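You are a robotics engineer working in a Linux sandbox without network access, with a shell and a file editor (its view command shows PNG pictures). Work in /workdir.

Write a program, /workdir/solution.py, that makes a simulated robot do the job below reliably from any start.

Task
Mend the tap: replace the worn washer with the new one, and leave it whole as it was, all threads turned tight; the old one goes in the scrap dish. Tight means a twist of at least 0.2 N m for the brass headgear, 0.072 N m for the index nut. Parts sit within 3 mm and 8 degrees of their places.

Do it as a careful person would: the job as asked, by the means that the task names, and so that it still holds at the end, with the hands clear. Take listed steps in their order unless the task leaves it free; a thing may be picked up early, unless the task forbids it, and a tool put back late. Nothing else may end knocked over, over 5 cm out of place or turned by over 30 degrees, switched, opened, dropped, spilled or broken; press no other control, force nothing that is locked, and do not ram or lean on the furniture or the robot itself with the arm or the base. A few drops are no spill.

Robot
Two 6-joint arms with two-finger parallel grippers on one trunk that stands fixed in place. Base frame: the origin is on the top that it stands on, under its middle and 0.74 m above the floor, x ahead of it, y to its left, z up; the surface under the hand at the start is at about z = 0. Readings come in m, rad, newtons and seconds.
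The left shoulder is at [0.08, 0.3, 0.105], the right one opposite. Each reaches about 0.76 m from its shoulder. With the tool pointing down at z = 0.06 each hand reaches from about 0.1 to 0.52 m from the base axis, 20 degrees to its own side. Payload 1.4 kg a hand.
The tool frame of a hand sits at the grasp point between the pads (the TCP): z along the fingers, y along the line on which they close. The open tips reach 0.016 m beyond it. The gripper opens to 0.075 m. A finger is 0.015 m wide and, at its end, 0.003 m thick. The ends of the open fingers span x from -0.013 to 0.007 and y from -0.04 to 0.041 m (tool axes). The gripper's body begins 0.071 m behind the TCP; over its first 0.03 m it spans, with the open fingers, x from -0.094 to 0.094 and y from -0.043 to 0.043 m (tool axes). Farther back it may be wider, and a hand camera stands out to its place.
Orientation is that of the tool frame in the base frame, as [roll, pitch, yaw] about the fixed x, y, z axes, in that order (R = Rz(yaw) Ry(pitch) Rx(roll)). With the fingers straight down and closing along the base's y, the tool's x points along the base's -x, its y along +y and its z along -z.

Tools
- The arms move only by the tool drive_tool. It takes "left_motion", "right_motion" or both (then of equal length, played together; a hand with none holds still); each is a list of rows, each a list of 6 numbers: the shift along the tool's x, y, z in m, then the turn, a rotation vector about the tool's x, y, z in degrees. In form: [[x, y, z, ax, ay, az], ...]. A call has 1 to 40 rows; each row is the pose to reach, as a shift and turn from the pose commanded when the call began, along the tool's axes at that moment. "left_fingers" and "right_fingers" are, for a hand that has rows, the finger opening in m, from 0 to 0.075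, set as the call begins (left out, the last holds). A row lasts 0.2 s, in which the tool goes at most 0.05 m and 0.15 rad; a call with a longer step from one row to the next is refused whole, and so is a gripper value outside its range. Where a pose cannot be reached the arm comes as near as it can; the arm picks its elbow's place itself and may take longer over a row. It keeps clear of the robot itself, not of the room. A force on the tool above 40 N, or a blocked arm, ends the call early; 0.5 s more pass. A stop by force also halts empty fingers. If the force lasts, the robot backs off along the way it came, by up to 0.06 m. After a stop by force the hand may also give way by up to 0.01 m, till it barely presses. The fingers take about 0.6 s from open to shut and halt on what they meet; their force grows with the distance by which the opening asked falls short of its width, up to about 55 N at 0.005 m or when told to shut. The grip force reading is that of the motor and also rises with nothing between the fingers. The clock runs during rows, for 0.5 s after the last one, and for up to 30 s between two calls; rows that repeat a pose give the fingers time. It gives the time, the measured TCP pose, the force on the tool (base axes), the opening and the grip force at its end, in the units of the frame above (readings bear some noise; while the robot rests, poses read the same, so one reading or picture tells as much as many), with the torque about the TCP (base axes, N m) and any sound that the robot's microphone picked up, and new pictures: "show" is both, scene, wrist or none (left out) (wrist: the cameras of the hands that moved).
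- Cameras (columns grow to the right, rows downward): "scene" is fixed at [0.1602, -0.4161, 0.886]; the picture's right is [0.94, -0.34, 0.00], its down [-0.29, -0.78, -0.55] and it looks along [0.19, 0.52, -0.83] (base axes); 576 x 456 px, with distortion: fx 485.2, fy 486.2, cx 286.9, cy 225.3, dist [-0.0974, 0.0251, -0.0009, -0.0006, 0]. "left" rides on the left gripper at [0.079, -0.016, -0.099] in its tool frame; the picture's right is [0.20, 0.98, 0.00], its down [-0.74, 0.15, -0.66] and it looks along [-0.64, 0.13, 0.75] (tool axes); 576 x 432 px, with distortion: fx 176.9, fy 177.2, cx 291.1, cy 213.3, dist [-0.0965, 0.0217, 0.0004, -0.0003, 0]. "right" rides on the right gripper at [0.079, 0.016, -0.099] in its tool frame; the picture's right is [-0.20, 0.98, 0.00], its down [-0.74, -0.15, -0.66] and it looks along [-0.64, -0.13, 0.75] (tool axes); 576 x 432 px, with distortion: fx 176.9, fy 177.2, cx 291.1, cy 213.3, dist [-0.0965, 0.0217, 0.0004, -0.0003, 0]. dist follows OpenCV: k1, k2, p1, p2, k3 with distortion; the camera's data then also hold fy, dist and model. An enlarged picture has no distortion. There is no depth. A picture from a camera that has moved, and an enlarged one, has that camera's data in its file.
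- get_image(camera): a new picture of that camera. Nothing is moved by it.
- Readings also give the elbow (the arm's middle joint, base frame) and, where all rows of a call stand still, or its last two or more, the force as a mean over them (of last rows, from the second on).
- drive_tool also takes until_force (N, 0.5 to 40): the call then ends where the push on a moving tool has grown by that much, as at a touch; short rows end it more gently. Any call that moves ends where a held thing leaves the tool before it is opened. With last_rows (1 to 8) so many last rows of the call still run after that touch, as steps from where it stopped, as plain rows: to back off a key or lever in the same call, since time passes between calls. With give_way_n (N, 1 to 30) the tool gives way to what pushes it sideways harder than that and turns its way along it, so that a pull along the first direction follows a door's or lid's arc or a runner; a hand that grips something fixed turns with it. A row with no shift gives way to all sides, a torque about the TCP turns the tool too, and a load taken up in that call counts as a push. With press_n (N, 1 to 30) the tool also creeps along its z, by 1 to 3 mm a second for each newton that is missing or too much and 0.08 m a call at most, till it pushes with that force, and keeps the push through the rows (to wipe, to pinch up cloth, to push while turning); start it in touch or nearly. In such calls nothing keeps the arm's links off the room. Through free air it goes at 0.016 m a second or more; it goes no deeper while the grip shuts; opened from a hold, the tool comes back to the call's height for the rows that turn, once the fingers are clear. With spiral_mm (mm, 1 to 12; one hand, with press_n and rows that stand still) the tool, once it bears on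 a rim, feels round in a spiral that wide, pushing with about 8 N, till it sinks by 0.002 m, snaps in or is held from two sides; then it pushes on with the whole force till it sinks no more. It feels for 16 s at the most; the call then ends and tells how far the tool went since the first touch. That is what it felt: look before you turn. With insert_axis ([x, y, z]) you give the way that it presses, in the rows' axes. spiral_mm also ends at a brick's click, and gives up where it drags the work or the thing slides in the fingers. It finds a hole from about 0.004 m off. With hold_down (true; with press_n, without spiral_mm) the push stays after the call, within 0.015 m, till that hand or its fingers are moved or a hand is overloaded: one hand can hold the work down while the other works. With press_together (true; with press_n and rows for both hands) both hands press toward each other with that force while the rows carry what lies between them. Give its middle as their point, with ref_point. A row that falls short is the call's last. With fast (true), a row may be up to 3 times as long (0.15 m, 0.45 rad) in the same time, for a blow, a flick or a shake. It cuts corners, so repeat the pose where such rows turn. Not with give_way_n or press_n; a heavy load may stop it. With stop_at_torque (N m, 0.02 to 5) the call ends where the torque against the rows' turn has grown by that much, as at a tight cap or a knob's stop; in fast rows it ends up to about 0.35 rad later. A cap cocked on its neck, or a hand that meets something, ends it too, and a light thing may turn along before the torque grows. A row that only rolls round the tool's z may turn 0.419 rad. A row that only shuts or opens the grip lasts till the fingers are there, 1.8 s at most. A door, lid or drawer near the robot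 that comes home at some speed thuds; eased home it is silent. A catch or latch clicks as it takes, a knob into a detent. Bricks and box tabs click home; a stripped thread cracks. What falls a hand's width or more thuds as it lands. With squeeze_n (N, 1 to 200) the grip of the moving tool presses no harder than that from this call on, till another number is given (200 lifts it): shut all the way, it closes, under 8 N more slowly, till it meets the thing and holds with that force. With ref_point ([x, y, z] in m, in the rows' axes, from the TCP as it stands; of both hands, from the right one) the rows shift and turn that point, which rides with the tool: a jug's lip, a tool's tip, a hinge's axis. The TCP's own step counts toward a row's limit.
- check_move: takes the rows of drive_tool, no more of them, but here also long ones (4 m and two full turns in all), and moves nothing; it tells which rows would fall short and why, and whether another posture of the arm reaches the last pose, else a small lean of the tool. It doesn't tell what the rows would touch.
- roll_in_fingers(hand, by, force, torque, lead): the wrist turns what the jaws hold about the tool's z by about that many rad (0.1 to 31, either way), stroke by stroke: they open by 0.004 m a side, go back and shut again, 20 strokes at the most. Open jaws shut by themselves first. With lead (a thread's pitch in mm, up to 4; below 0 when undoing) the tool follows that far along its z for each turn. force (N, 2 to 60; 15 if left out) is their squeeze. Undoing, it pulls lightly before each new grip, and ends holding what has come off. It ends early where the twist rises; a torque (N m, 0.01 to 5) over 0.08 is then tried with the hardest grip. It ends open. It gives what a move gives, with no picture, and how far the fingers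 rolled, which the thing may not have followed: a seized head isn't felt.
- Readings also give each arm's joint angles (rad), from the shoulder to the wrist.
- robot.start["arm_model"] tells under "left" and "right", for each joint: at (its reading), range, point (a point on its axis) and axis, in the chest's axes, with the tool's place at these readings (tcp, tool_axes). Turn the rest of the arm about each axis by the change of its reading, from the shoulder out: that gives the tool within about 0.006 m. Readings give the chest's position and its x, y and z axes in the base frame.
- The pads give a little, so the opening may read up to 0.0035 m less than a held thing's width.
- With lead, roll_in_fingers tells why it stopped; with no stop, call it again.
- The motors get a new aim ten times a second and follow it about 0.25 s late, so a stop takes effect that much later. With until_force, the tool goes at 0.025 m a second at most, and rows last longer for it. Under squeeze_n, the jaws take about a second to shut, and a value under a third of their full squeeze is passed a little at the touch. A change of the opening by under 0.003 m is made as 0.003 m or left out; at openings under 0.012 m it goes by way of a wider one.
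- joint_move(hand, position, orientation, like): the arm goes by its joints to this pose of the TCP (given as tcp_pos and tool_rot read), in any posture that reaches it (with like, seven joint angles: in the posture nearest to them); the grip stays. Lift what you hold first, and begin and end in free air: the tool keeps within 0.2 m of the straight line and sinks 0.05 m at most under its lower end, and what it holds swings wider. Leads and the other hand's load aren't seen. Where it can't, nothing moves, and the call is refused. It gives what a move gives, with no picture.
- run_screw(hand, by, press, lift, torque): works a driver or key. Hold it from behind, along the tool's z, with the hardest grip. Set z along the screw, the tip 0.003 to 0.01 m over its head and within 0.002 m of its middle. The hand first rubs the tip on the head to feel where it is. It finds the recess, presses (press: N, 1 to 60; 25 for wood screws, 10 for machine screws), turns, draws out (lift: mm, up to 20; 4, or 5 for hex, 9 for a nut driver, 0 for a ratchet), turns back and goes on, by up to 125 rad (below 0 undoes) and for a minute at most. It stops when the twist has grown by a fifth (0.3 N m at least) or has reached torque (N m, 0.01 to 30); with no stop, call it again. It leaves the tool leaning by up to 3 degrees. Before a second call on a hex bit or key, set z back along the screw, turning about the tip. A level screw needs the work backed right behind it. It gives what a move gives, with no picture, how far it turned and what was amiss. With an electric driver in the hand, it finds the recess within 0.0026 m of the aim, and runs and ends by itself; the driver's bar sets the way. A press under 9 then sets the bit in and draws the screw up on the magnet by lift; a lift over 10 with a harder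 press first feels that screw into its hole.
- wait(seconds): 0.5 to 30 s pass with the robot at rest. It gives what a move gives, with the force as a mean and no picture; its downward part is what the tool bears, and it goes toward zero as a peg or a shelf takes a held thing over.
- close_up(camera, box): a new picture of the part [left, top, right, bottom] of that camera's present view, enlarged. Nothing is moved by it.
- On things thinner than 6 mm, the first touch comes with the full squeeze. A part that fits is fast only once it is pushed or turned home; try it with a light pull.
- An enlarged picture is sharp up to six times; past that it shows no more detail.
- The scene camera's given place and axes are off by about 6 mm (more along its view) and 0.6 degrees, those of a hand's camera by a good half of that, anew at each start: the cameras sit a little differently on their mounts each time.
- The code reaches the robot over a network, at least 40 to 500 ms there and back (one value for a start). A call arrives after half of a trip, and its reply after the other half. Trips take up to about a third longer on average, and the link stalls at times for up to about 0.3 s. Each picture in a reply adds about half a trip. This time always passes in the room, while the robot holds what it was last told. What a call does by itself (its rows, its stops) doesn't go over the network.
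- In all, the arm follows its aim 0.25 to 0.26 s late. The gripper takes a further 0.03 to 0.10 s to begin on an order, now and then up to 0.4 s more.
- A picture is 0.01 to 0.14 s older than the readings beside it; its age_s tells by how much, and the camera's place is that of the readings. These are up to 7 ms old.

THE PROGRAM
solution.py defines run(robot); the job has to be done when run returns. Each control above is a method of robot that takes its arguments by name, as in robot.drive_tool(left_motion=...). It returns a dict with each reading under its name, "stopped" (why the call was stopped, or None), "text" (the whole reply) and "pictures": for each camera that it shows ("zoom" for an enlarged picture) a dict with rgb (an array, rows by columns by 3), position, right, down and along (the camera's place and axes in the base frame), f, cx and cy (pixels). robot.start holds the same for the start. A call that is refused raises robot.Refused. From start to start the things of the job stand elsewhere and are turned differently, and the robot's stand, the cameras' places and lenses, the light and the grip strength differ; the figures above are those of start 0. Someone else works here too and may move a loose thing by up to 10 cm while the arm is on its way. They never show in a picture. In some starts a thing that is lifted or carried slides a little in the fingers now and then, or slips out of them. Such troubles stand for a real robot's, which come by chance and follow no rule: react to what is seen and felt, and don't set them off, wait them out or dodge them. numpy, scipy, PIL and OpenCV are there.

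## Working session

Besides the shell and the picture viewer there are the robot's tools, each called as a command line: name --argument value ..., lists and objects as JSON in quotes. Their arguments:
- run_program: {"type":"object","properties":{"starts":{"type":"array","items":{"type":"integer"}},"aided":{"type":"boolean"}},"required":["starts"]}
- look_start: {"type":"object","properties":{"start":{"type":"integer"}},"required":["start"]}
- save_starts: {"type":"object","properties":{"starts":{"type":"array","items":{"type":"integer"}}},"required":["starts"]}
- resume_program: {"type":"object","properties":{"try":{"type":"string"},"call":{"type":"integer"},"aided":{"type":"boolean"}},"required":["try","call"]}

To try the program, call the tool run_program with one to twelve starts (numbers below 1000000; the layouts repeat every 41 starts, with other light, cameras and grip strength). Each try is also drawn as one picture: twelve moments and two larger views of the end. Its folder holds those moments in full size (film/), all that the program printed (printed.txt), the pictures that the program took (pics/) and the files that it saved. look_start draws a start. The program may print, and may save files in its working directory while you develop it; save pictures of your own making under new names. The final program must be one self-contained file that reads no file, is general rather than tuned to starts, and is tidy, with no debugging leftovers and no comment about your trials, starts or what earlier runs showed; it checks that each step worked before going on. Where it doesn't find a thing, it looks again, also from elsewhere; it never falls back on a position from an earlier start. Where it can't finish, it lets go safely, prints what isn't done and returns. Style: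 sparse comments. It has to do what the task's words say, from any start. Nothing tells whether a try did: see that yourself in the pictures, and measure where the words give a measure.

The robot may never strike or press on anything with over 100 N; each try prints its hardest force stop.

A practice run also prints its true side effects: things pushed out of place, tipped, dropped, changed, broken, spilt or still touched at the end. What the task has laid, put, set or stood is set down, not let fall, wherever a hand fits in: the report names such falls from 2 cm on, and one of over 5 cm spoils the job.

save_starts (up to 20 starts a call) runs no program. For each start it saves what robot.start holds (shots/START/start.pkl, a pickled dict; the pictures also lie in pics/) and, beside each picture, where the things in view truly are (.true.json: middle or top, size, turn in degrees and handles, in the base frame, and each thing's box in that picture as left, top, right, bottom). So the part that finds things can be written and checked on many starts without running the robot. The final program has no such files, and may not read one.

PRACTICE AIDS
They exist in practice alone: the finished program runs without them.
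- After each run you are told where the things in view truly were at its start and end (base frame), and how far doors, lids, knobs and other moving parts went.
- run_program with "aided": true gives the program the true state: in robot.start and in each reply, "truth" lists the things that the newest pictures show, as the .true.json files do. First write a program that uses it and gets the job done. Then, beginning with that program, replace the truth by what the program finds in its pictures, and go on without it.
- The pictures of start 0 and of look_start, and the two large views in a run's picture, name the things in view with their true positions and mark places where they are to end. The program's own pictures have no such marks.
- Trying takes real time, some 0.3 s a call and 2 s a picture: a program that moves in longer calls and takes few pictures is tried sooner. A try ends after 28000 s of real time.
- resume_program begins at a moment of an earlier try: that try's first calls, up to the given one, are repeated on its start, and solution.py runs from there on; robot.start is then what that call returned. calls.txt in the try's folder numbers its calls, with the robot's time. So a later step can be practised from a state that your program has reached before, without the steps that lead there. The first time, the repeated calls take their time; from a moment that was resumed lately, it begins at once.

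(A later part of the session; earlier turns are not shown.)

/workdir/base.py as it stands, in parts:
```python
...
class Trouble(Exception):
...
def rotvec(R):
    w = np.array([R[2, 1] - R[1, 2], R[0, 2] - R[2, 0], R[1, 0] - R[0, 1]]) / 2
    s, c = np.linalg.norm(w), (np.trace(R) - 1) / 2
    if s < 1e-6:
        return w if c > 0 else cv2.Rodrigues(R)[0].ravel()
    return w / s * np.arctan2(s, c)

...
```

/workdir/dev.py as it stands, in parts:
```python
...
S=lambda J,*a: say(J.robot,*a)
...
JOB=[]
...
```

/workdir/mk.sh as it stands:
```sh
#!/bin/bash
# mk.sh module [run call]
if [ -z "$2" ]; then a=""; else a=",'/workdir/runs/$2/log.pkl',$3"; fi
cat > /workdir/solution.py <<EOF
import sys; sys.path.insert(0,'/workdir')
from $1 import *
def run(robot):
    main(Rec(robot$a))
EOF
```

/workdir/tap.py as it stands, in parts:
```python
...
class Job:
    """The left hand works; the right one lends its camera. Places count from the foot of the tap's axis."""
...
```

run_program --starts '[203,232,410,412,414,416,418,420,422,424,426,428]'

```text
start 203: the program ran to its end; ended at 530 s after 257 calls; force stops 0; side effects: none; picture: runs/056_start203/film.png
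truly, at the start (base frame, m): new washer middle [0.303, 0.082, 0.029], turned 28.0 degrees; brass headgear middle [0.325, 0.2, 0.1], turned -90.0 degrees; chrome shroud middle [0.325, 0.2, 0.086], turned -90.0 degrees; cross handle middle [0.325, 0.2, 0.121], turned -90.0 degrees; marker ring middle [0.325, 0.2, 0.129], turned -90.0 degrees; index nut middle [0.325, 0.2, 0.139], turned -90.0 degrees; tap scrap top [0.325, 0.375, 0.013], turned -90.0 degrees; red shorts middle [0.362, -0.195, 0.033], its own corners (two of the hem, then the upper outer ends) [[0.313, -0.184, 0.001], [0.319, -0.302, 0.001], [0.428, -0.314, 0.004], [0.454, -0.166, 0.003]], the middle of its top edge [0.383, -0.271, 0.001], 18% lying open; scrap dish middle [0.325, 0.375, 0.02], turned -90.0 degrees; spare tap body middle [0.308, 0.2, 0.039], turned -90.0 degrees; tap mending board middle [0.295, 0.2, 0.005], turned -90.0 degrees; tap leaflet middle [0.607, 0.248, 0.133], turned -87.0 degrees; tea towel middle [0.672, -0.161, 0.191], its own corners [[0.806, -0.15, 0.088], [0.561, -0.15, 0.066], [0.543, -0.172, 0.082], [0.783, -0.166, 0.065]], 10% lying open; teal t-shirt middle [0.369, 0.625, 0.035], its own corners (two of the hem, then the upper outer ends) [[0.288, 0.63, 0.002], [0.364, 0.648, 0.001], [0.385, 0.527, 0.001], [0.308, 0.698, 0.003]], the middle of its top edge [0.461, 0.572, 0.002], 17% lying open; tea towel middle [0.734, -0.159, -0.104], its own corners [[0.877, -0.149, -0.205], [0.611, -0.146, -0.229], [0.592, -0.165, -0.205], [0.863, -0.168, -0.225]], 10% lying open
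truly, at the end (base frame, m): brass headgear middle [0.325, 0.2, 0.1], turned -64.0 degrees; chrome shroud middle [0.324, 0.2, 0.086], turned -64.0 degrees; cross handle middle [0.325, 0.2, 0.121], turned -89.0 degrees; marker ring middle [0.325, 0.2, 0.129], turned -89.0 degrees; index nut middle [0.325, 0.2, 0.139], turned -121.0 degrees; worn washer middle [0.323, 0.374, 0.033], turned -54.0 degrees; tap scrap top [0.325, 0.375, 0.013], turned -90.0 degrees; spare tap body middle [0.308, 0.2, 0.039], turned -90.0 degrees; tap mending board middle [0.295, 0.2, 0.005], turned -90.0 degrees; scrap dish middle [0.325, 0.375, 0.02], turned -90.0 degrees; red shorts middle [0.362, -0.195, 0.033], its own corners (two of the hem, then the upper outer ends) [[0.313, -0.184, 0.001], [0.319, -0.302, 0.001], [0.428, -0.314, 0.004], [0.454, -0.166, 0.003]], the middle of its top edge [0.383, -0.271, 0.001], 18% lying open; tap leaflet middle [0.607, 0.248, 0.133], turned -87.0 degrees; tea towel middle [0.672, -0.161, 0.191], its own corners [[0.806, -0.15, 0.088], [0.561, -0.15, 0.066], [0.543, -0.172, 0.082], [0.783, -0.166, 0.065]], 10% lying open

start 232: the program ran to its end; ended at 564 s after 283 calls; force stops 0; side effects: none; picture: runs/056_start232/film.png
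truly, at the start (base frame, m): new washer middle [0.337, 0.038, 0.029], turned 15.0 degrees; chrome shroud middle [0.325, 0.15, 0.086], turned -90.0 degrees; cross handle middle [0.325, 0.15, 0.121], turned -90.0 degrees; index nut middle [0.325, 0.15, 0.139], turned -90.0 degrees; tap scrap top [0.325, 0.325, 0.013], turned -90.0 degrees; red shorts middle [0.362, -0.245, 0.033], its own corners (two of the hem, then the upper outer ends) [[0.313, -0.234, 0.001], [0.319, -0.352, 0.001], [0.428, -0.364, 0.004], [0.454, -0.216, 0.003]], the middle of its top edge [0.383, -0.321, 0.001], 18% lying open; scrap dish middle [0.325, 0.325, 0.02], turned -90.0 degrees; spare tap body middle [0.308, 0.15, 0.039], turned -90.0 degrees; tap mending board middle [0.295, 0.15, 0.005], turned -90.0 degrees; tap leaflet middle [0.606, 0.219, 0.133], turned -91.0 degrees; tea towel middle [0.672, -0.211, 0.191], its own corners [[0.806, -0.2, 0.088], [0.561, -0.2, 0.066], [0.543, -0.222, 0.082], [0.783, -0.216, 0.065]], 10% lying open; teal t-shirt middle [0.369, 0.575, 0.035], its own corners (two of the hem, then the upper outer ends) [[0.288, 0.58, 0.002], [0.364, 0.598, 0.001], [0.385, 0.477, 0.001], [0.308, 0.648, 0.003]], the middle of its top edge [0.461, 0.522, 0.002], 17% lying open; tea towel middle [0.734, -0.209, -0.104], its own corners [[0.877, -0.199, -0.205], [0.611, -0.196, -0.229], [0.592, -0.215, -0.205], [0.863, -0.218, -0.225]], 10% lying open
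truly, at the end (base frame, m): brass headgear middle [0.325, 0.15, 0.1], turned -67.0 degrees; chrome shroud middle [0.326, 0.15, 0.086], turned -67.0 degrees; cross handle middle [0.325, 0.15, 0.121], turned -89.0 degrees; marker ring middle [0.325, 0.15, 0.129], turned -89.0 degrees; index nut middle [0.325, 0.15, 0.139], turned -111.0 degrees; worn washer middle [0.322, 0.325, 0.033], turned -55.0 degrees; tap scrap top [0.325, 0.325, 0.013], turned -90.0 degrees; spare tap body middle [0.308, 0.15, 0.039], turned -90.0 degrees; tap mending board middle [0.295, 0.15, 0.005], turned -90.0 degrees; scrap dish middle [0.325, 0.325, 0.02], turned -90.0 degrees; red shorts middle [0.362, -0.245, 0.033], its own corners (two of the hem, then the upper outer ends) [[0.313, -0.234, 0.001], [0.319, -0.352, 0.001], [0.428, -0.364, 0.004], [0.454, -0.216, 0.003]], the middle of its top edge [0.383, -0.321, 0.001], 18% lying open; tap leaflet middle [0.606, 0.219, 0.133], turned -91.0 degrees; tea towel middle [0.672, -0.211, 0.191], its own corners [[0.806, -0.2, 0.088], [0.561, -0.2, 0.066], [0.543, -0.222, 0.082], [0.783, -0.216, 0.065]], 10% lying open

start 410: the program ran to its end; ended at 659 s after 291 calls; force stops 0; side effects: none; picture: runs/056_start410/film.png
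truly, at the start (base frame, m): new washer middle [0.433, -0.032, 0.029], turned -34.0 degrees; brass headgear middle [0.375, 0.1, 0.1], turned -90.0 degrees; chrome shroud middle [0.375, 0.1, 0.086], turned -90.0 degrees; cross handle middle [0.375, 0.1, 0.121], turned -90.0 degrees; index nut middle [0.375, 0.1, 0.139], turned -90.0 degrees; tap scrap top [0.375, 0.275, 0.013], turned -90.0 degrees; red shorts middle [0.411, -0.294, 0.033], its own corners (two of the hem, then the upper outer ends) [[0.363, -0.284, 0.001], [0.369, -0.402, 0.001], [0.478, -0.414, 0.005], [0.504, -0.266, 0.003]], the middle of its top edge [0.433, -0.371, 0.001], 18% lying open; scrap dish middle [0.375, 0.275, 0.02], turned -90.0 degrees; spare tap body middle [0.358, 0.1, 0.039], turned -90.0 degrees; tap mending board middle [0.345, 0.1, 0.005], turned -90.0 degrees; teal t-shirt middle [0.419, 0.525, 0.035], its own corners (two of the hem, then the upper outer ends) [[0.338, 0.53, 0.002], [0.414, 0.548, 0.001], [0.435, 0.427, 0.001], [0.358, 0.598, 0.003]], the middle of its top edge [0.511, 0.472, 0.002], 17% lying open; tea towel middle [0.722, -0.261, 0.191], its own corners [[0.856, -0.25, 0.088], [0.611, -0.25, 0.066], [0.593, -0.272, 0.082], [0.833, -0.266, 0.065]], 10% lying open; tap leaflet middle [0.673, 0.097, 0.133], turned -91.0 degrees; tea towel middle [0.784, -0.259, -0.104], its own corners [[0.927, -0.249, -0.205], [0.661, -0.246, -0.229], [0.642, -0.265, -0.205], [0.913, -0.268, -0.225]], 10% lying open
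truly, at the end (base frame, m): brass headgear middle [0.375, 0.1, 0.1], turned -67.0 degrees; chrome shroud middle [0.376, 0.1, 0.086], turned -67.0 degrees; cross handle middle [0.375, 0.1, 0.121], turned -89.0 degrees; marker ring middle [0.375, 0.1, 0.129], turned -89.0 degrees; index nut middle [0.375, 0.1, 0.139], turned -125.0 degrees; worn washer middle [0.374, 0.274, 0.033], turned -62.0 degrees; tap scrap top [0.375, 0.275, 0.013], turned -90.0 degrees; spare tap body middle [0.358, 0.1, 0.039], turned -90.0 degrees; tap mending board middle [0.345, 0.1, 0.005], turned -90.0 degrees; red shorts middle [0.411, -0.294, 0.033], its own corners (two of the hem, then the upper outer ends) [[0.363, -0.284, 0.001], [0.369, -0.402, 0.001], [0.478, -0.414, 0.004], [0.504, -0.266, 0.003]], the middle of its top edge [0.433, -0.371, 0.001], 18% lying open; scrap dish middle [0.375, 0.275, 0.02], turned -90.0 degrees; tap leaflet middle [0.673, 0.097, 0.133], turned -91.0 degrees; tea towel middle [0.722, -0.261, 0.191], its own corners [[0.856, -0.25, 0.088], [0.611, -0.25, 0.066], [0.593, -0.272, 0.082], [0.833, -0.266, 0.065]], 10% lying open

start 412: the program ran to its end; ended at 593 s after 302 calls; force stops 0; side effects: none; picture: runs/056_start412/film.png
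truly, at the start (base frame, m): new washer middle [0.439, -0.003, 0.029], turned -88.0 degrees; brass headgear middle [0.375, 0.2, 0.1], turned -90.0 degrees; chrome shroud middle [0.375, 0.2, 0.086], turned -90.0 degrees; cross handle middle [0.375, 0.2, 0.121], turned -90.0 degrees; marker ring middle [0.375, 0.2, 0.129], turned -90.0 degrees; index nut middle [0.375, 0.2, 0.139], turned -90.0 degrees; tap scrap top [0.375, 0.375, 0.013], turned -90.0 degrees; red shorts middle [0.412, -0.195, 0.033], its own corners (two of the hem, then the upper outer ends) [[0.363, -0.184, 0.001], [0.369, -0.302, 0.001], [0.478, -0.314, 0.004], [0.504, -0.166, 0.003]], the middle of its top edge [0.433, -0.271, 0.001], 18% lying open; spare tap body middle [0.358, 0.2, 0.039], turned -90.0 degrees; scrap dish middle [0.375, 0.375, 0.02], turned -90.0 degrees; tap mending board middle [0.345, 0.2, 0.005], turned -90.0 degrees; tap leaflet middle [0.678, 0.213, 0.133], turned -82.0 degrees; teal t-shirt middle [0.419, 0.625, 0.035], its own corners (two of the hem, then the upper outer ends) [[0.338, 0.63, 0.002], [0.414, 0.648, 0.001], [0.435, 0.527, 0.001], [0.358, 0.698, 0.003]], the middle of its top edge [0.511, 0.572, 0.002], 17% lying open; tea towel middle [0.722, -0.161, 0.191], its own corners [[0.856, -0.15, 0.088], [0.611, -0.15, 0.066], [0.593, -0.172, 0.082], [0.833, -0.166, 0.065]], 10% lying open
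truly, at the end (base frame, m): brass headgear middle [0.375, 0.2, 0.1], turned -65.0 degrees; chrome shroud middle [0.375, 0.199, 0.086], turned -65.0 degrees; cross handle middle [0.375, 0.2, 0.121], turned -90.0 degrees; marker ring middle [0.375, 0.2, 0.129], turned -90.0 degrees; index nut middle [0.375, 0.2, 0.139], turned -119.0 degrees; worn washer middle [0.371, 0.374, 0.033], turned -61.0 degrees; tap scrap top [0.375, 0.375, 0.013], turned -90.0 degrees; spare tap body middle [0.358, 0.2, 0.039], turned -90.0 degrees; tap mending board middle [0.345, 0.2, 0.005], turned -90.0 degrees; scrap dish middle [0.375, 0.375, 0.02], turned -90.0 degrees; red shorts middle [0.412, -0.195, 0.033], its own corners (two of the hem, then the upper outer ends) [[0.363, -0.184, 0.001], [0.369, -0.302, 0.001], [0.478, -0.314, 0.004], [0.504, -0.166, 0.003]], the middle of its top edge [0.433, -0.271, 0.001], 18% lying open; tap leaflet middle [0.678, 0.213, 0.133], turned -82.0 degrees

start 414: the program ran to its end; ended at 394 s after 182 calls; force stops 0; side effects: none; picture: runs/056_start414/film.png
truly, at the start (base frame, m): new washer middle [0.312, -0.143, 0.029], turned -22.0 degrees; chrome shroud middle [0.375, 0.1, 0.086], turned -90.0 degrees; cross handle middle [0.375, 0.1, 0.121], turned -90.0 degrees; marker ring middle [0.375, 0.1, 0.129], turned -90.0 degrees; index nut middle [0.375, 0.1, 0.139], turned -90.0 degrees; tap scrap top [0.375, 0.275, 0.013], turned -90.0 degrees; red shorts middle [0.41, -0.294, 0.033], its own corners (two of the hem, then the upper outer ends) [[0.363, -0.284, 0.001], [0.369, -0.402, 0.001], [0.478, -0.414, 0.005], [0.504, -0.266, 0.003]], the middle of its top edge [0.433, -0.371, 0.001], 18%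 lying open; scrap dish middle [0.375, 0.275, 0.02], turned -90.0 degrees; spare tap body middle [0.358, 0.1, 0.039], turned -90.0 degrees; tap mending board middle [0.345, 0.1, 0.005], turned -90.0 degrees; teal t-shirt middle [0.419, 0.525, 0.035], its own corners (two of the hem, then the upper outer ends) [[0.338, 0.53, 0.002], [0.414, 0.548, 0.001], [0.435, 0.427, 0.001], [0.358, 0.598, 0.003]], the middle of its top edge [0.511, 0.472, 0.002], 17% lying open; tap leaflet middle [0.655, 0.121, 0.133], turned -85.0 degrees; tea towel middle [0.722, -0.261, 0.191], its own corners [[0.856, -0.25, 0.088], [0.611, -0.25, 0.066], [0.593, -0.272, 0.082], [0.833, -0.266, 0.065]], 10% lying open
truly, at the end (base frame, m): new washer middle [0.344, -0.044, 0.029], turned -11.0 degrees; fibre seal middle [0.375, 0.1, 0.069], turned -90.0 degrees; brass headgear middle [0.414, 0.156, 0.064], turned -19.0 degrees; chrome shroud middle [0.414, 0.156, 0.051], turned -19.0 degrees; cross handle middle [0.414, 0.156, 0.085], turned -18.0 degrees; marker ring middle [0.414, 0.156, 0.093], turned -17.0 degrees; index nut middle [0.414, 0.156, 0.103], turned -15.0 degrees; worn washer middle [0.374, 0.274, 0.033], turned -63.0 degrees; tap scrap top [0.375, 0.275, 0.013], turned -90.0 degrees; spare tap body middle [0.358, 0.1, 0.039], turned -90.0 degrees; red shorts middle [0.411, -0.294, 0.033], its own corners (two of the hem, then the upper outer ends) [[0.363, -0.284, 0.001], [0.369, -0.402, 0.001], [0.478, -0.414, 0.005], [0.504, -0.266, 0.003]], the middle of its top edge [0.433, -0.371, 0.001], 18% lying open; tap mending board middle [0.345, 0.1, 0.005], turned -90.0 degrees; tap leaflet middle [0.655, 0.121, 0.133], turned -85.0 degrees; scrap dish middle [0.375, 0.275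, 0.02], turned -90.0 degrees; tea towel middle [0.722, -0.261, 0.191], its own corners [[0.856, -0.25, 0.088], [0.611, -0.25, 0.066], [0.593, -0.272, 0.082], [0.833, -0.266, 0.065]], 10% lying open
Stopped, as the new washer is not seen under the fingers. Not done: fit the new washer; screw the top back in; tighten both threads

start 416: the program ran to its end; ended at 614 s after 282 calls; force stops 0; side effects: none; picture: runs/056_start416/film.png
truly, at the start (base frame, m): new washer middle [0.296, 0.041, 0.029], turned -117.0 degrees; brass headgear middle [0.375, 0.2, 0.1], turned -90.0 degrees; chrome shroud middle [0.375, 0.2, 0.086], turned -90.0 degrees; cross handle middle [0.375, 0.2, 0.121], turned -90.0 degrees; marker ring middle [0.375, 0.2, 0.129], turned -90.0 degrees; index nut middle [0.375, 0.2, 0.139], turned -90.0 degrees; tap scrap top [0.375, 0.375, 0.013], turned -90.0 degrees; red shorts middle [0.412, -0.195, 0.033], its own corners (two of the hem, then the upper outer ends) [[0.363, -0.184, 0.001], [0.369, -0.302, 0.001], [0.478, -0.314, 0.004], [0.504, -0.166, 0.003]], the middle of its top edge [0.433, -0.271, 0.001], 18% lying open; spare tap body middle [0.358, 0.2, 0.039], turned -90.0 degrees; scrap dish middle [0.375, 0.375, 0.02], turned -90.0 degrees; tap mending board middle [0.345, 0.2, 0.005], turned -90.0 degrees; tap leaflet middle [0.664, 0.257, 0.133], turned -97.0 degrees; teal t-shirt middle [0.419, 0.625, 0.035], its own corners (two of the hem, then the upper outer ends) [[0.338, 0.63, 0.002], [0.414, 0.648, 0.001], [0.435, 0.527, 0.001], [0.358, 0.698, 0.003]], the middle of its top edge [0.511, 0.572, 0.002], 17% lying open; tea towel middle [0.722, -0.161, 0.191], its own corners [[0.856, -0.15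, 0.088], [0.611, -0.15, 0.066], [0.593, -0.172, 0.082], [0.833, -0.166, 0.065]], 10% lying open
truly, at the end (base frame, m): brass headgear middle [0.375, 0.2, 0.1], turned -65.0 degrees; chrome shroud middle [0.375, 0.2, 0.086], turned -65.0 degrees; cross handle middle [0.375, 0.2, 0.121], turned -91.0 degrees; marker ring middle [0.375, 0.2, 0.129], turned -91.0 degrees; index nut middle [0.375, 0.2, 0.139], turned -124.0 degrees; worn washer middle [0.373, 0.375, 0.033], turned -60.0 degrees; tap scrap top [0.375, 0.375, 0.013], turned -90.0 degrees; spare tap body middle [0.358, 0.2, 0.039], turned -90.0 degrees; tap mending board middle [0.345, 0.2, 0.005], turned -90.0 degrees; scrap dish middle [0.375, 0.375, 0.02], turned -90.0 degrees; red shorts middle [0.412, -0.195, 0.033], its own corners (two of the hem, then the upper outer ends) [[0.363, -0.184, 0.001], [0.369, -0.302, 0.001], [0.478, -0.314, 0.004], [0.504, -0.166, 0.003]], the middle of its top edge [0.433, -0.271, 0.001], 18% lying open; tap leaflet middle [0.664, 0.257, 0.133], turned -97.0 degrees

start 418: the program ran to its end; ended at 603 s after 326 calls; force stops 0; side effects: none; picture: runs/056_start418/film.png
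truly, at the start (base frame, m): new washer middle [0.428, -0.008, 0.029], turned -152.0 degrees; chrome shroud middle [0.375, 0.1, 0.086], turned -90.0 degrees; cross handle middle [0.375, 0.1, 0.121], turned -90.0 degrees; marker ring middle [0.375, 0.1, 0.129], turned -90.0 degrees; index nut middle [0.375, 0.1, 0.139], turned -90.0 degrees; tap scrap top [0.375, 0.275, 0.013], turned -90.0 degrees; red shorts middle [0.411, -0.294, 0.033], its own corners (two of the hem, then the upper outer ends) [[0.363, -0.284, 0.001], [0.369, -0.402, 0.001], [0.478, -0.414, 0.005], [0.504, -0.266, 0.003]], the middle of its top edge [0.433, -0.371, 0.001], 18% lying open; scrap dish middle [0.375, 0.275, 0.02], turned -90.0 degrees; spare tap body middle [0.358, 0.1, 0.039], turned -90.0 degrees; tap mending board middle [0.345, 0.1, 0.005], turned -90.0 degrees; teal t-shirt middle [0.419, 0.525, 0.035], its own corners (two of the hem, then the upper outer ends) [[0.338, 0.53, 0.002], [0.414, 0.548, 0.001], [0.435, 0.427, 0.001], [0.358, 0.598, 0.003]], the middle of its top edge [0.511, 0.472, 0.002], 17% lying open; tap leaflet middle [0.663, 0.105, 0.133], turned -83.0 degrees; tea towel middle [0.724, -0.259, 0.191], its own corners [[0.859, -0.25, 0.087], [0.612, -0.247, 0.066], [0.592, -0.272, 0.081], [0.837, -0.265, 0.065]], 10% lying open
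truly, at the end (base frame, m): brass headgear middle [0.375, 0.1, 0.1], turned -65.0 degrees; chrome shroud middle [0.374, 0.099, 0.086], turned -65.0 degrees; cross handle middle [0.375, 0.1, 0.121], turned -90.0 degrees; marker ring middle [0.375, 0.1, 0.129], turned -90.0 degrees; index nut middle [0.375, 0.1, 0.139], turned -118.0 degrees; worn washer middle [0.375, 0.275, 0.033], turned -62.0 degrees; tap scrap top [0.375, 0.275, 0.013], turned -90.0 degrees; spare tap body middle [0.358, 0.1, 0.039], turned -90.0 degrees; tap mending board middle [0.345, 0.1, 0.005], turned -90.0 degrees; scrap dish middle [0.375, 0.275, 0.02], turned -90.0 degrees; red shorts middle [0.411, -0.294, 0.033], its own corners (two of the hem, then the upper outer ends) [[0.363, -0.284, 0.001], [0.369, -0.402, 0.001], [0.478, -0.414, 0.005], [0.504, -0.266, 0.003]], the middle of its top edge [0.433, -0.371, 0.001], 18% lying open; tap leaflet middle [0.663, 0.105, 0.133], turned -83.0 degrees; tea towel middle [0.724, -0.259, 0.191], its own corners [[0.859, -0.25, 0.087], [0.612, -0.247, 0.066], [0.592, -0.272, 0.081], [0.837, -0.265, 0.065]], 10% lying open

start 420: the program ran to its end; ended at 606 s after 293 calls; force stops 0; side effects: none; picture: runs/056_start420/film.png
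truly, at the start (base frame, m): new washer middle [0.338, 0.015, 0.029], turned 50.0 degrees; brass headgear middle [0.325, 0.15, 0.1], turned -90.0 degrees; chrome shroud middle [0.325, 0.15, 0.086], turned -90.0 degrees; cross handle middle [0.325, 0.15, 0.121], turned -90.0 degrees; marker ring middle [0.325, 0.15, 0.129], turned -90.0 degrees; index nut middle [0.325, 0.15, 0.139], turned -90.0 degrees; tap scrap top [0.325, 0.325, 0.013], turned -90.0 degrees; red shorts middle [0.362, -0.245, 0.033], its own corners (two of the hem, then the upper outer ends) [[0.313, -0.234, 0.001], [0.319, -0.352, 0.001], [0.428, -0.364, 0.004], [0.454, -0.216, 0.003]], the middle of its top edge [0.383, -0.321, 0.001], 18% lying open; scrap dish middle [0.325, 0.325, 0.02], turned -90.0 degrees; spare tap body middle [0.308, 0.15, 0.039], turned -90.0 degrees; tap mending board middle [0.295, 0.15, 0.005], turned -90.0 degrees; tap leaflet middle [0.634, 0.202, 0.133], turned -96.0 degrees; tea towel middle [0.672, -0.211, 0.191], its own corners [[0.806, -0.2, 0.088], [0.561, -0.2, 0.066], [0.543, -0.222, 0.082], [0.783, -0.216, 0.065]], 10% lying open; teal t-shirt middle [0.369, 0.575, 0.035], its own corners (two of the hem, then the upper outer ends) [[0.288, 0.58, 0.002], [0.364, 0.598, 0.001], [0.385, 0.477, 0.001], [0.308, 0.648, 0.003]], the middle of its top edge [0.461, 0.522, 0.002], 17% lying open; tea towel middle [0.734, -0.209, -0.104], its own corners [[0.877, -0.199, -0.205], [0.611, -0.196, -0.229], [0.592, -0.215, -0.205], [0.863, -0.218, -0.225]], 10% lying open
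truly, at the end (base frame, m): brass headgear middle [0.325, 0.15, 0.1], turned -66.0 degrees; chrome shroud middle [0.325, 0.15, 0.086], turned -66.0 degrees; cross handle middle [0.325, 0.15, 0.121], turned -91.0 degrees; marker ring middle [0.325, 0.15, 0.129], turned -91.0 degrees; index nut middle [0.325, 0.15, 0.139], turned -109.0 degrees; worn washer middle [0.323, 0.326, 0.033], turned -54.0 degrees; tap scrap top [0.325, 0.325, 0.013], turned -90.0 degrees; spare tap body middle [0.308, 0.15, 0.039], turned -90.0 degrees; tap mending board middle [0.295, 0.15, 0.005], turned -90.0 degrees; red shorts middle [0.362, -0.245, 0.033], its own corners (two of the hem, then the upper outer ends) [[0.313, -0.234, 0.001], [0.319, -0.352, 0.001], [0.428, -0.364, 0.004], [0.454, -0.216, 0.003]], the middle of its top edge [0.383, -0.321, 0.001], 18% lying open; scrap dish middle [0.325, 0.325, 0.02], turned -90.0 degrees; tap leaflet middle [0.634, 0.202, 0.133], turned -96.0 degrees; tea towel middle [0.672, -0.211, 0.191], its own corners [[0.806, -0.2, 0.088], [0.561, -0.2, 0.066], [0.543, -0.222, 0.082], [0.783, -0.216, 0.065]], 10% lying open

start 422: the program ran to its end; ended at 605 s after 314 calls; force stops 0; side effects: none; picture: runs/056_start422/film.png
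truly, at the start (base frame, m): new washer middle [0.389, -0.137, 0.029], turned -11.0 degrees; chrome shroud middle [0.375, 0.1, 0.086], turned -90.0 degrees; cross handle middle [0.375, 0.1, 0.121], turned -90.0 degrees; marker ring middle [0.375, 0.1, 0.129], turned -90.0 degrees; index nut middle [0.375, 0.1, 0.139], turned -90.0 degrees; tap scrap top [0.375, 0.275, 0.013], turned -90.0 degrees; red shorts middle [0.411, -0.294, 0.033], its own corners (two of the hem, then the upper outer ends) [[0.363, -0.284, 0.001], [0.369, -0.402, 0.001], [0.478, -0.414, 0.005], [0.504, -0.266, 0.003]], the middle of its top edge [0.433, -0.371, 0.001], 18% lying open; scrap dish middle [0.375, 0.275, 0.02], turned -90.0 degrees; spare tap body middle [0.358, 0.1, 0.039], turned -90.0 degrees; tap mending board middle [0.345, 0.1, 0.005], turned -90.0 degrees; teal t-shirt middle [0.419, 0.525, 0.035], its own corners (two of the hem, then the upper outer ends) [[0.338, 0.53, 0.002], [0.414, 0.548, 0.001], [0.435, 0.427, 0.001], [0.358, 0.598, 0.003]], the middle of its top edge [0.511, 0.472, 0.002], 17% lying open; tea towel middle [0.722, -0.261, 0.191], its own corners [[0.856, -0.25, 0.088], [0.611, -0.25, 0.066], [0.593, -0.272, 0.082], [0.833, -0.266, 0.065]], 10% lying open; tap leaflet middle [0.669, 0.058, 0.133], turned -86.0 degrees; tea towel middle [0.784, -0.259, -0.104], its own corners [[0.927, -0.249, -0.205], [0.661, -0.246, -0.229], [0.642, -0.265, -0.205], [0.913, -0.268, -0.225]], 10% lying open
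truly, at the end (base frame, m): brass headgear middle [0.375, 0.1, 0.1], turned -66.0 degrees; chrome shroud middle [0.375, 0.099, 0.086], turned -63.0 degrees; cross handle middle [0.375, 0.1, 0.121], turned -90.0 degrees; marker ring middle [0.375, 0.1, 0.129], turned -90.0 degrees; index nut middle [0.375, 0.1, 0.139], turned -111.0 degrees; worn washer middle [0.372, 0.276, 0.033], turned -62.0 degrees; tap scrap top [0.375, 0.275, 0.013], turned -90.0 degrees; spare tap body middle [0.358, 0.1, 0.039], turned -90.0 degrees; tap mending board middle [0.345, 0.1, 0.005], turned -90.0 degrees; red shorts middle [0.411, -0.294, 0.033], its own corners (two of the hem, then the upper outer ends) [[0.363, -0.284, 0.001], [0.369, -0.402, 0.001], [0.478, -0.414, 0.004], [0.504, -0.266, 0.003]], the middle of its top edge [0.433, -0.371, 0.001], 18% lying open; scrap dish middle [0.375, 0.275, 0.02], turned -90.0 degrees; tap leaflet middle [0.669, 0.058, 0.133], turned -86.0 degrees; tea towel middle [0.722, -0.261, 0.191], its own corners [[0.856, -0.25, 0.088], [0.611, -0.25, 0.066], [0.593, -0.272, 0.082], [0.833, -0.266, 0.065]], 10% lying open

start 424: the program ran to its end; ended at 654 s after 314 calls; force stops 0; side effects: none; picture: runs/056_start424/film.png
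truly, at the start (base frame, m): new washer middle [0.352, 0.016, 0.029], turned -73.0 degrees; brass headgear middle [0.325, 0.15, 0.1], turned -90.0 degrees; chrome shroud middle [0.325, 0.15, 0.086], turned -90.0 degrees; cross handle middle [0.325, 0.15, 0.121], turned -90.0 degrees; marker ring middle [0.325, 0.15, 0.129], turned -90.0 degrees; index nut middle [0.325, 0.15, 0.139], turned -90.0 degrees; tap scrap top [0.325, 0.325, 0.013], turned -90.0 degrees; red shorts middle [0.362, -0.245, 0.033], its own corners (two of the hem, then the upper outer ends) [[0.313, -0.234, 0.001], [0.319, -0.352, 0.001], [0.428, -0.364, 0.004], [0.454, -0.216, 0.003]], the middle of its top edge [0.383, -0.321, 0.001], 18% lying open; scrap dish middle [0.325, 0.325, 0.02], turned -90.0 degrees; spare tap body middle [0.308, 0.15, 0.039], turned -90.0 degrees; tap mending board middle [0.295, 0.15, 0.005], turned -90.0 degrees; tap leaflet middle [0.627, 0.178, 0.133], turned -90.0 degrees; tea towel middle [0.672, -0.211, 0.191], its own corners [[0.806, -0.2, 0.088], [0.561, -0.2, 0.066], [0.543, -0.222, 0.082], [0.783, -0.216, 0.065]], 10% lying open; teal t-shirt middle [0.369, 0.575, 0.035], its own corners (two of the hem, then the upper outer ends) [[0.288, 0.58, 0.002], [0.364, 0.598, 0.001], [0.385, 0.477, 0.001], [0.308, 0.648, 0.003]], the middle of its top edge [0.461, 0.522, 0.002], 17% lying open; tea towel middle [0.734, -0.209, -0.104], its own corners [[0.877, -0.199, -0.205], [0.611, -0.196, -0.229], [0.592, -0.215, -0.205], [0.863, -0.218, -0.225]], 10% lying open
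truly, at the end (base frame, m): brass headgear middle [0.325, 0.15, 0.1], turned -67.0 degrees; chrome shroud middle [0.324, 0.15, 0.086], turned -67.0 degrees; cross handle middle [0.325, 0.15, 0.121], turned -89.0 degrees; marker ring middle [0.325, 0.15, 0.129], turned -89.0 degrees; index nut middle [0.325, 0.15, 0.139], turned -110.0 degrees; worn washer middle [0.325, 0.326, 0.033], turned -55.0 degrees; tap scrap top [0.325, 0.325, 0.013], turned -90.0 degrees; spare tap body middle [0.308, 0.15, 0.039], turned -90.0 degrees; tap mending board middle [0.295, 0.15, 0.005], turned -90.0 degrees; scrap dish middle [0.325, 0.325, 0.02], turned -90.0 degrees; red shorts middle [0.362, -0.245, 0.033], its own corners (two of the hem, then the upper outer ends) [[0.313, -0.234, 0.001], [0.319, -0.352, 0.001], [0.428, -0.364, 0.004], [0.454, -0.216, 0.003]], the middle of its top edge [0.383, -0.321, 0.001], 18% lying open; tap leaflet middle [0.627, 0.178, 0.133], turned -90.0 degrees; tea towel middle [0.672, -0.211, 0.191], its own corners [[0.806, -0.2, 0.088], [0.561, -0.2, 0.066], [0.543, -0.222, 0.082], [0.783, -0.216, 0.065]], 10% lying open

start 426: the program ran to its end; ended at 682 s after 327 calls; force stops 0; side effects: none; picture: runs/056_start426/film.png
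truly, at the start (base frame, m): new washer middle [0.425, -0.024, 0.029], turned 108.0 degrees; brass headgear middle [0.375, 0.15, 0.1], turned -90.0 degrees; chrome shroud middle [0.375, 0.15, 0.086], turned -90.0 degrees; cross handle middle [0.375, 0.15, 0.121], turned -90.0 degrees; marker ring middle [0.375, 0.15, 0.129], turned -90.0 degrees; index nut middle [0.375, 0.15, 0.139], turned -90.0 degrees; tap scrap top [0.375, 0.325, 0.013], turned -90.0 degrees; red shorts middle [0.412, -0.245, 0.033], its own corners (two of the hem, then the upper outer ends) [[0.363, -0.234, 0.001], [0.369, -0.352, 0.001], [0.478, -0.364, 0.004], [0.504, -0.216, 0.003]], the middle of its top edge [0.433, -0.321, 0.001], 18% lying open; scrap dish middle [0.375, 0.325, 0.02], turned -90.0 degrees; spare tap body middle [0.358, 0.15, 0.039], turned -90.0 degrees; tap mending board middle [0.345, 0.15, 0.005], turned -90.0 degrees; teal t-shirt middle [0.419, 0.575, 0.035], its own corners (two of the hem, then the upper outer ends) [[0.338, 0.58, 0.002], [0.414, 0.598, 0.001], [0.435, 0.477, 0.001], [0.358, 0.648, 0.003]], the middle of its top edge [0.511, 0.522, 0.002], 17% lying open; tap leaflet middle [0.68, 0.139, 0.133], turned -98.0 degrees; tea towel middle [0.722, -0.211, 0.191], its own corners [[0.856, -0.2, 0.088], [0.611, -0.2, 0.066], [0.593, -0.222, 0.082], [0.833, -0.216, 0.065]], 10% lying open
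truly, at the end (base frame, m): brass headgear middle [0.375, 0.15, 0.1], turned -66.0 degrees; chrome shroud middle [0.375, 0.149, 0.086], turned -66.0 degrees; cross handle middle [0.375, 0.15, 0.121], turned -90.0 degrees; marker ring middle [0.375, 0.15, 0.129], turned -90.0 degrees; index nut middle [0.375, 0.15, 0.139], turned -104.0 degrees; worn washer middle [0.373, 0.323, 0.033], turned -60.0 degrees; tap scrap top [0.375, 0.325, 0.013], turned -90.0 degrees; spare tap body middle [0.358, 0.15, 0.039], turned -90.0 degrees; tap mending board middle [0.345, 0.15, 0.005], turned -90.0 degrees; scrap dish middle [0.375, 0.325, 0.02], turned -90.0 degrees; red shorts middle [0.412, -0.245, 0.033], its own corners (two of the hem, then the upper outer ends) [[0.363, -0.234, 0.001], [0.369, -0.352, 0.001], [0.478, -0.364, 0.004], [0.504, -0.216, 0.003]], the middle of its top edge [0.433, -0.321, 0.001], 18% lying open; tap leaflet middle [0.68, 0.139, 0.133], turned -98.0 degrees; tea towel middle [0.722, -0.211, 0.191], its own corners [[0.856, -0.2, 0.088], [0.611, -0.2, 0.066], [0.593, -0.222, 0.082], [0.833, -0.216, 0.065]], 10% lying open

start 428: the program ran to its end; ended at 620 s after 275 calls; force stops 0; side effects: none; picture: runs/056_start428/film.png
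truly, at the start (base frame, m): new washer middle [0.395, -0.006, 0.029], turned -170.0 degrees; brass headgear middle [0.375, 0.15, 0.1], turned -90.0 degrees; chrome shroud middle [0.375, 0.15, 0.086], turned -90.0 degrees; cross handle middle [0.375, 0.15, 0.121], turned -90.0 degrees; marker ring middle [0.375, 0.15, 0.129], turned -90.0 degrees; index nut middle [0.375, 0.15, 0.139], turned -90.0 degrees; tap scrap top [0.375, 0.325, 0.013], turned -90.0 degrees; red shorts middle [0.412, -0.245, 0.033], its own corners (two of the hem, then the upper outer ends) [[0.363, -0.234, 0.001], [0.369, -0.352, 0.001], [0.478, -0.364, 0.004], [0.504, -0.216, 0.003]], the middle of its top edge [0.433, -0.321, 0.001], 18% lying open; scrap dish middle [0.375, 0.325, 0.02], turned -90.0 degrees; spare tap body middle [0.358, 0.15, 0.039], turned -90.0 degrees; tap mending board middle [0.345, 0.15, 0.005], turned -90.0 degrees; tap leaflet middle [0.652, 0.161, 0.133], turned -89.0 degrees; teal t-shirt middle [0.419, 0.575, 0.035], its own corners (two of the hem, then the upper outer ends) [[0.338, 0.58, 0.002], [0.414, 0.598, 0.001], [0.435, 0.477, 0.001], [0.358, 0.648, 0.003]], the middle of its top edge [0.511, 0.522, 0.002], 17% lying open; tea towel middle [0.722, -0.211, 0.191], its own corners [[0.856, -0.2, 0.088], [0.611, -0.2, 0.066], [0.593, -0.222, 0.082], [0.833, -0.216, 0.065]], 10% lying open
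truly, at the end (base frame, m): brass headgear middle [0.375, 0.15, 0.1], turned -67.0 degrees; chrome shroud middle [0.375, 0.151, 0.086], turned -67.0 degrees; cross handle middle [0.375, 0.15, 0.121], turned -89.0 degrees; marker ring middle [0.375, 0.15, 0.129], turned -89.0 degrees; index nut middle [0.375, 0.15, 0.139], turned -118.0 degrees; worn washer middle [0.375, 0.323, 0.033], turned -61.0 degrees; tap scrap top [0.375, 0.325, 0.013], turned -90.0 degrees; spare tap body middle [0.358, 0.15, 0.039], turned -90.0 degrees; tap mending board middle [0.345, 0.15, 0.005], turned -90.0 degrees; scrap dish middle [0.375, 0.325, 0.02], turned -90.0 degrees; red shorts middle [0.412, -0.245, 0.033], its own corners (two of the hem, then the upper outer ends) [[0.363, -0.234, 0.001], [0.369, -0.352, 0.001], [0.478, -0.364, 0.004], [0.504, -0.216, 0.003]], the middle of its top edge [0.433, -0.321, 0.001], 18% lying open; tap leaflet middle [0.652, 0.161, 0.133], turned -89.0 degrees; tea towel middle [0.722, -0.211, 0.191], its own corners [[0.856, -0.2, 0.088], [0.611, -0.2, 0.066], [0.593, -0.222, 0.082], [0.833, -0.216, 0.065]], 10% lying open
```

```bash
cd /workdir && ls runs/056_start414/pics | grep png | tail -12 | tr '\n' ' '; python - <<'EOF'
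import glob,cv2,numpy as np,os
fs=sorted(glob.glob('/workdir/runs/056_start414/pics/*.png'))[-9:]
T=[]
for f in fs:
    im=cv2.resize(cv2.imread(f),(432,324),interpolation=cv2.INTER_AREA); cv2.putText(im,os.path.basename(f)[:-4],(2,14),0,0.55,(0,255,255),1); T.append(im)
cv2.imwrite('/workdir/views/s414.png',np.vstack([np.hstack(T[i:i+3]) for i in range(0,len(T),3)]))
EOF
```

```text
163_left.png 164_zoom.png 166_left.png 167_zoom.png 172_left.png 173_zoom.png 196_right.png 199_left.png 200_zoom.png 202_zoom.png 204_zoom.png 206_zoom.png 
```

View /workdir/views/s414.png

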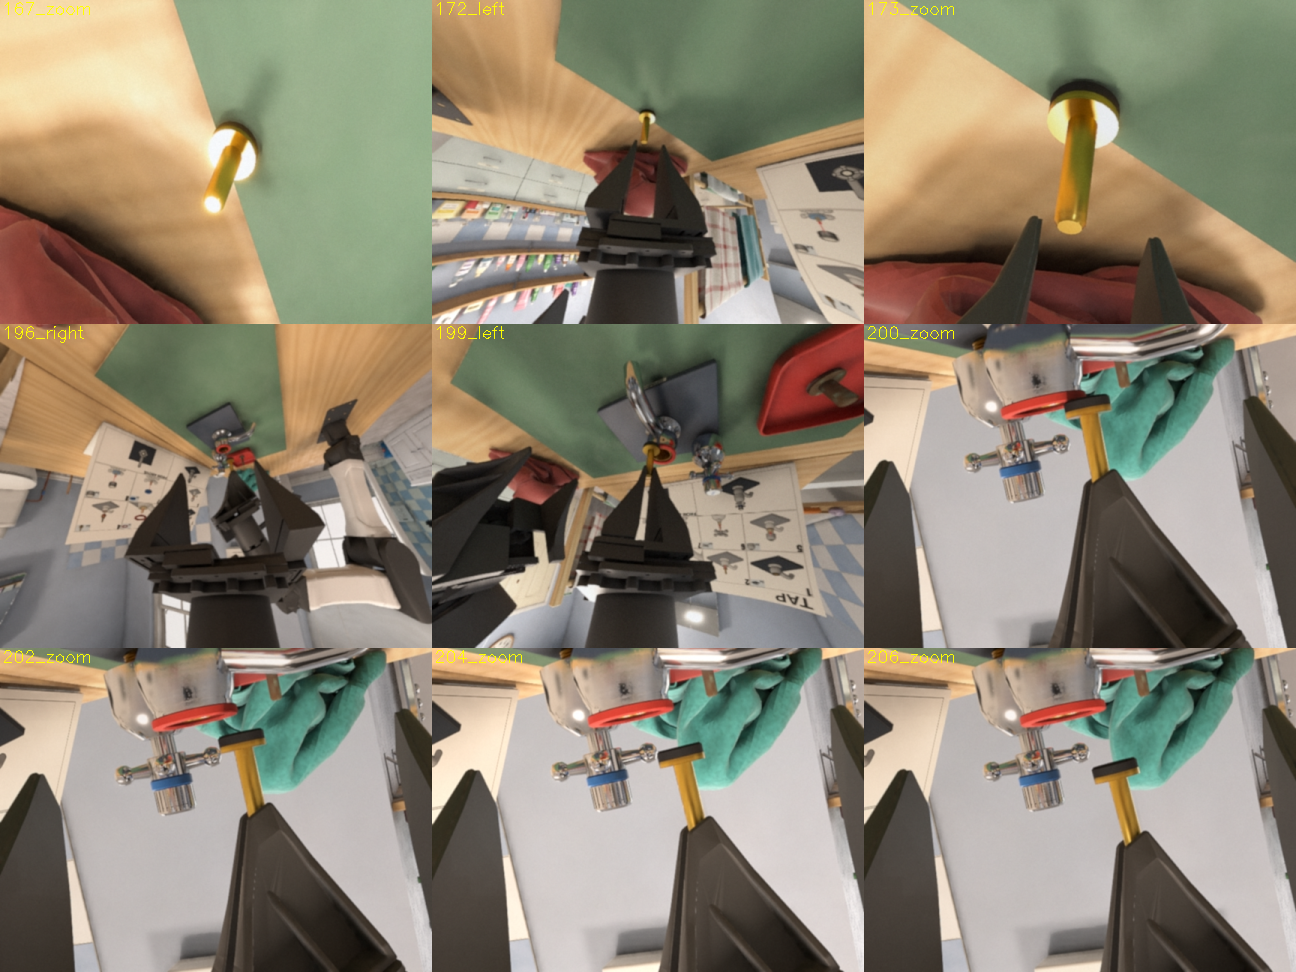

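```bash
cd /workdir && cat > dev11.py <<'EOF'
import dev
from dev import *
_fit,_seek=tap.fit_bench,tap.seek_bench
def fit(v,*a):
    r=_fit(v,*a); S(JOB[-1],'   fit',r.support,r.visible,'moved',(r.c-v.c)*1000,np.degrees(rotvec(r.R@v.R.T))); return r
def seek(v):
    r=_seek(v); S(JOB[-1],'   seek',r and (r.support,r.visible,(r.c-v.c)*1000,np.degrees(rotvec(r.R@v.R.T)))); return r
tap.fit_bench,tap.seek_bench=fit,seek
def over(J): raise Trouble('the test is over')
Job.close_tap=over
EOF
./mk.sh dev11
```

```text
(no output)
```

run_program --starts '[414]' --aided true

```text
start 414: the program ran to its end; ended at 418 s after 198 calls; force stops 0; side effects: none; picture: runs/057_start414/film.png
truly, at the start (base frame, m): new washer middle [0.312, -0.143, 0.029], turned -22.0 degrees; chrome shroud middle [0.375, 0.1, 0.086], turned -90.0 degrees; cross handle middle [0.375, 0.1, 0.121], turned -90.0 degrees; marker ring middle [0.375, 0.1, 0.129], turned -90.0 degrees; index nut middle [0.375, 0.1, 0.139], turned -90.0 degrees; tap scrap top [0.375, 0.275, 0.013], turned -90.0 degrees; red shorts middle [0.41, -0.294, 0.033], its own corners (two of the hem, then the upper outer ends) [[0.363, -0.284, 0.001], [0.369, -0.402, 0.001], [0.478, -0.414, 0.005], [0.504, -0.266, 0.003]], the middle of its top edge [0.433, -0.371, 0.001], 18% lying open; scrap dish middle [0.375, 0.275, 0.02], turned -90.0 degrees; spare tap body middle [0.358, 0.1, 0.039], turned -90.0 degrees; tap mending board middle [0.345, 0.1, 0.005], turned -90.0 degrees; teal t-shirt middle [0.419, 0.525, 0.035], its own corners (two of the hem, then the upper outer ends) [[0.338, 0.53, 0.002], [0.414, 0.548, 0.001], [0.435, 0.427, 0.001], [0.358, 0.598, 0.003]], the middle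 of its top edge [0.511, 0.472, 0.002], 17% lying open; tap leaflet middle [0.655, 0.121, 0.133], turned -85.0 degrees; tea towel middle [0.722, -0.261, 0.191], its own corners [[0.856, -0.25, 0.088], [0.611, -0.25, 0.066], [0.593, -0.272, 0.082], [0.833, -0.266, 0.065]], 10% lying open
truly, at the end (base frame, m): new washer middle [0.37, -0.057, 0.016], turned 102.0 degrees; fibre seal middle [0.375, 0.1, 0.069], turned -90.0 degrees; brass headgear middle [0.414, 0.154, 0.064], turned -17.0 degrees; chrome shroud middle [0.414, 0.154, 0.051], turned -17.0 degrees; cross handle middle [0.414, 0.154, 0.085], turned -15.0 degrees; marker ring middle [0.414, 0.154, 0.093], turned -15.0 degrees; index nut middle [0.414, 0.154, 0.103], turned -13.0 degrees; worn washer middle [0.374, 0.274, 0.033], turned -63.0 degrees; tap scrap top [0.375, 0.275, 0.013], turned -90.0 degrees; red shorts middle [0.411, -0.294, 0.033], its own corners (two of the hem, then the upper outer ends) [[0.363, -0.284, 0.001], [0.369, -0.402, 0.001], [0.478, -0.414, 0.005], [0.504, -0.266, 0.003]], the middle of its top edge [0.433, -0.371, 0.001], 18% lying open; spare tap body middle [0.358, 0.1, 0.039], turned -90.0 degrees; tap mending board middle [0.345, 0.1, 0.005], turned -90.0 degrees; tap leaflet middle [0.655, 0.121, 0.133], turned -85.0 degrees; scrap dish middle [0.375, 0.275, 0.02], turned -90.0 degrees; tea towel middle [0.722, -0.261, 0.191], its own corners [[0.856, -0.25, 0.088], [0.611, -0.25, 0.066], [0.593, -0.272, 0.082], [0.833, -0.266, 0.065]], 10% lying open
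Stopped, as the new washer is not seen under the fingers. Not done: fit the new washer; screw the top back in; tighten both threads
```

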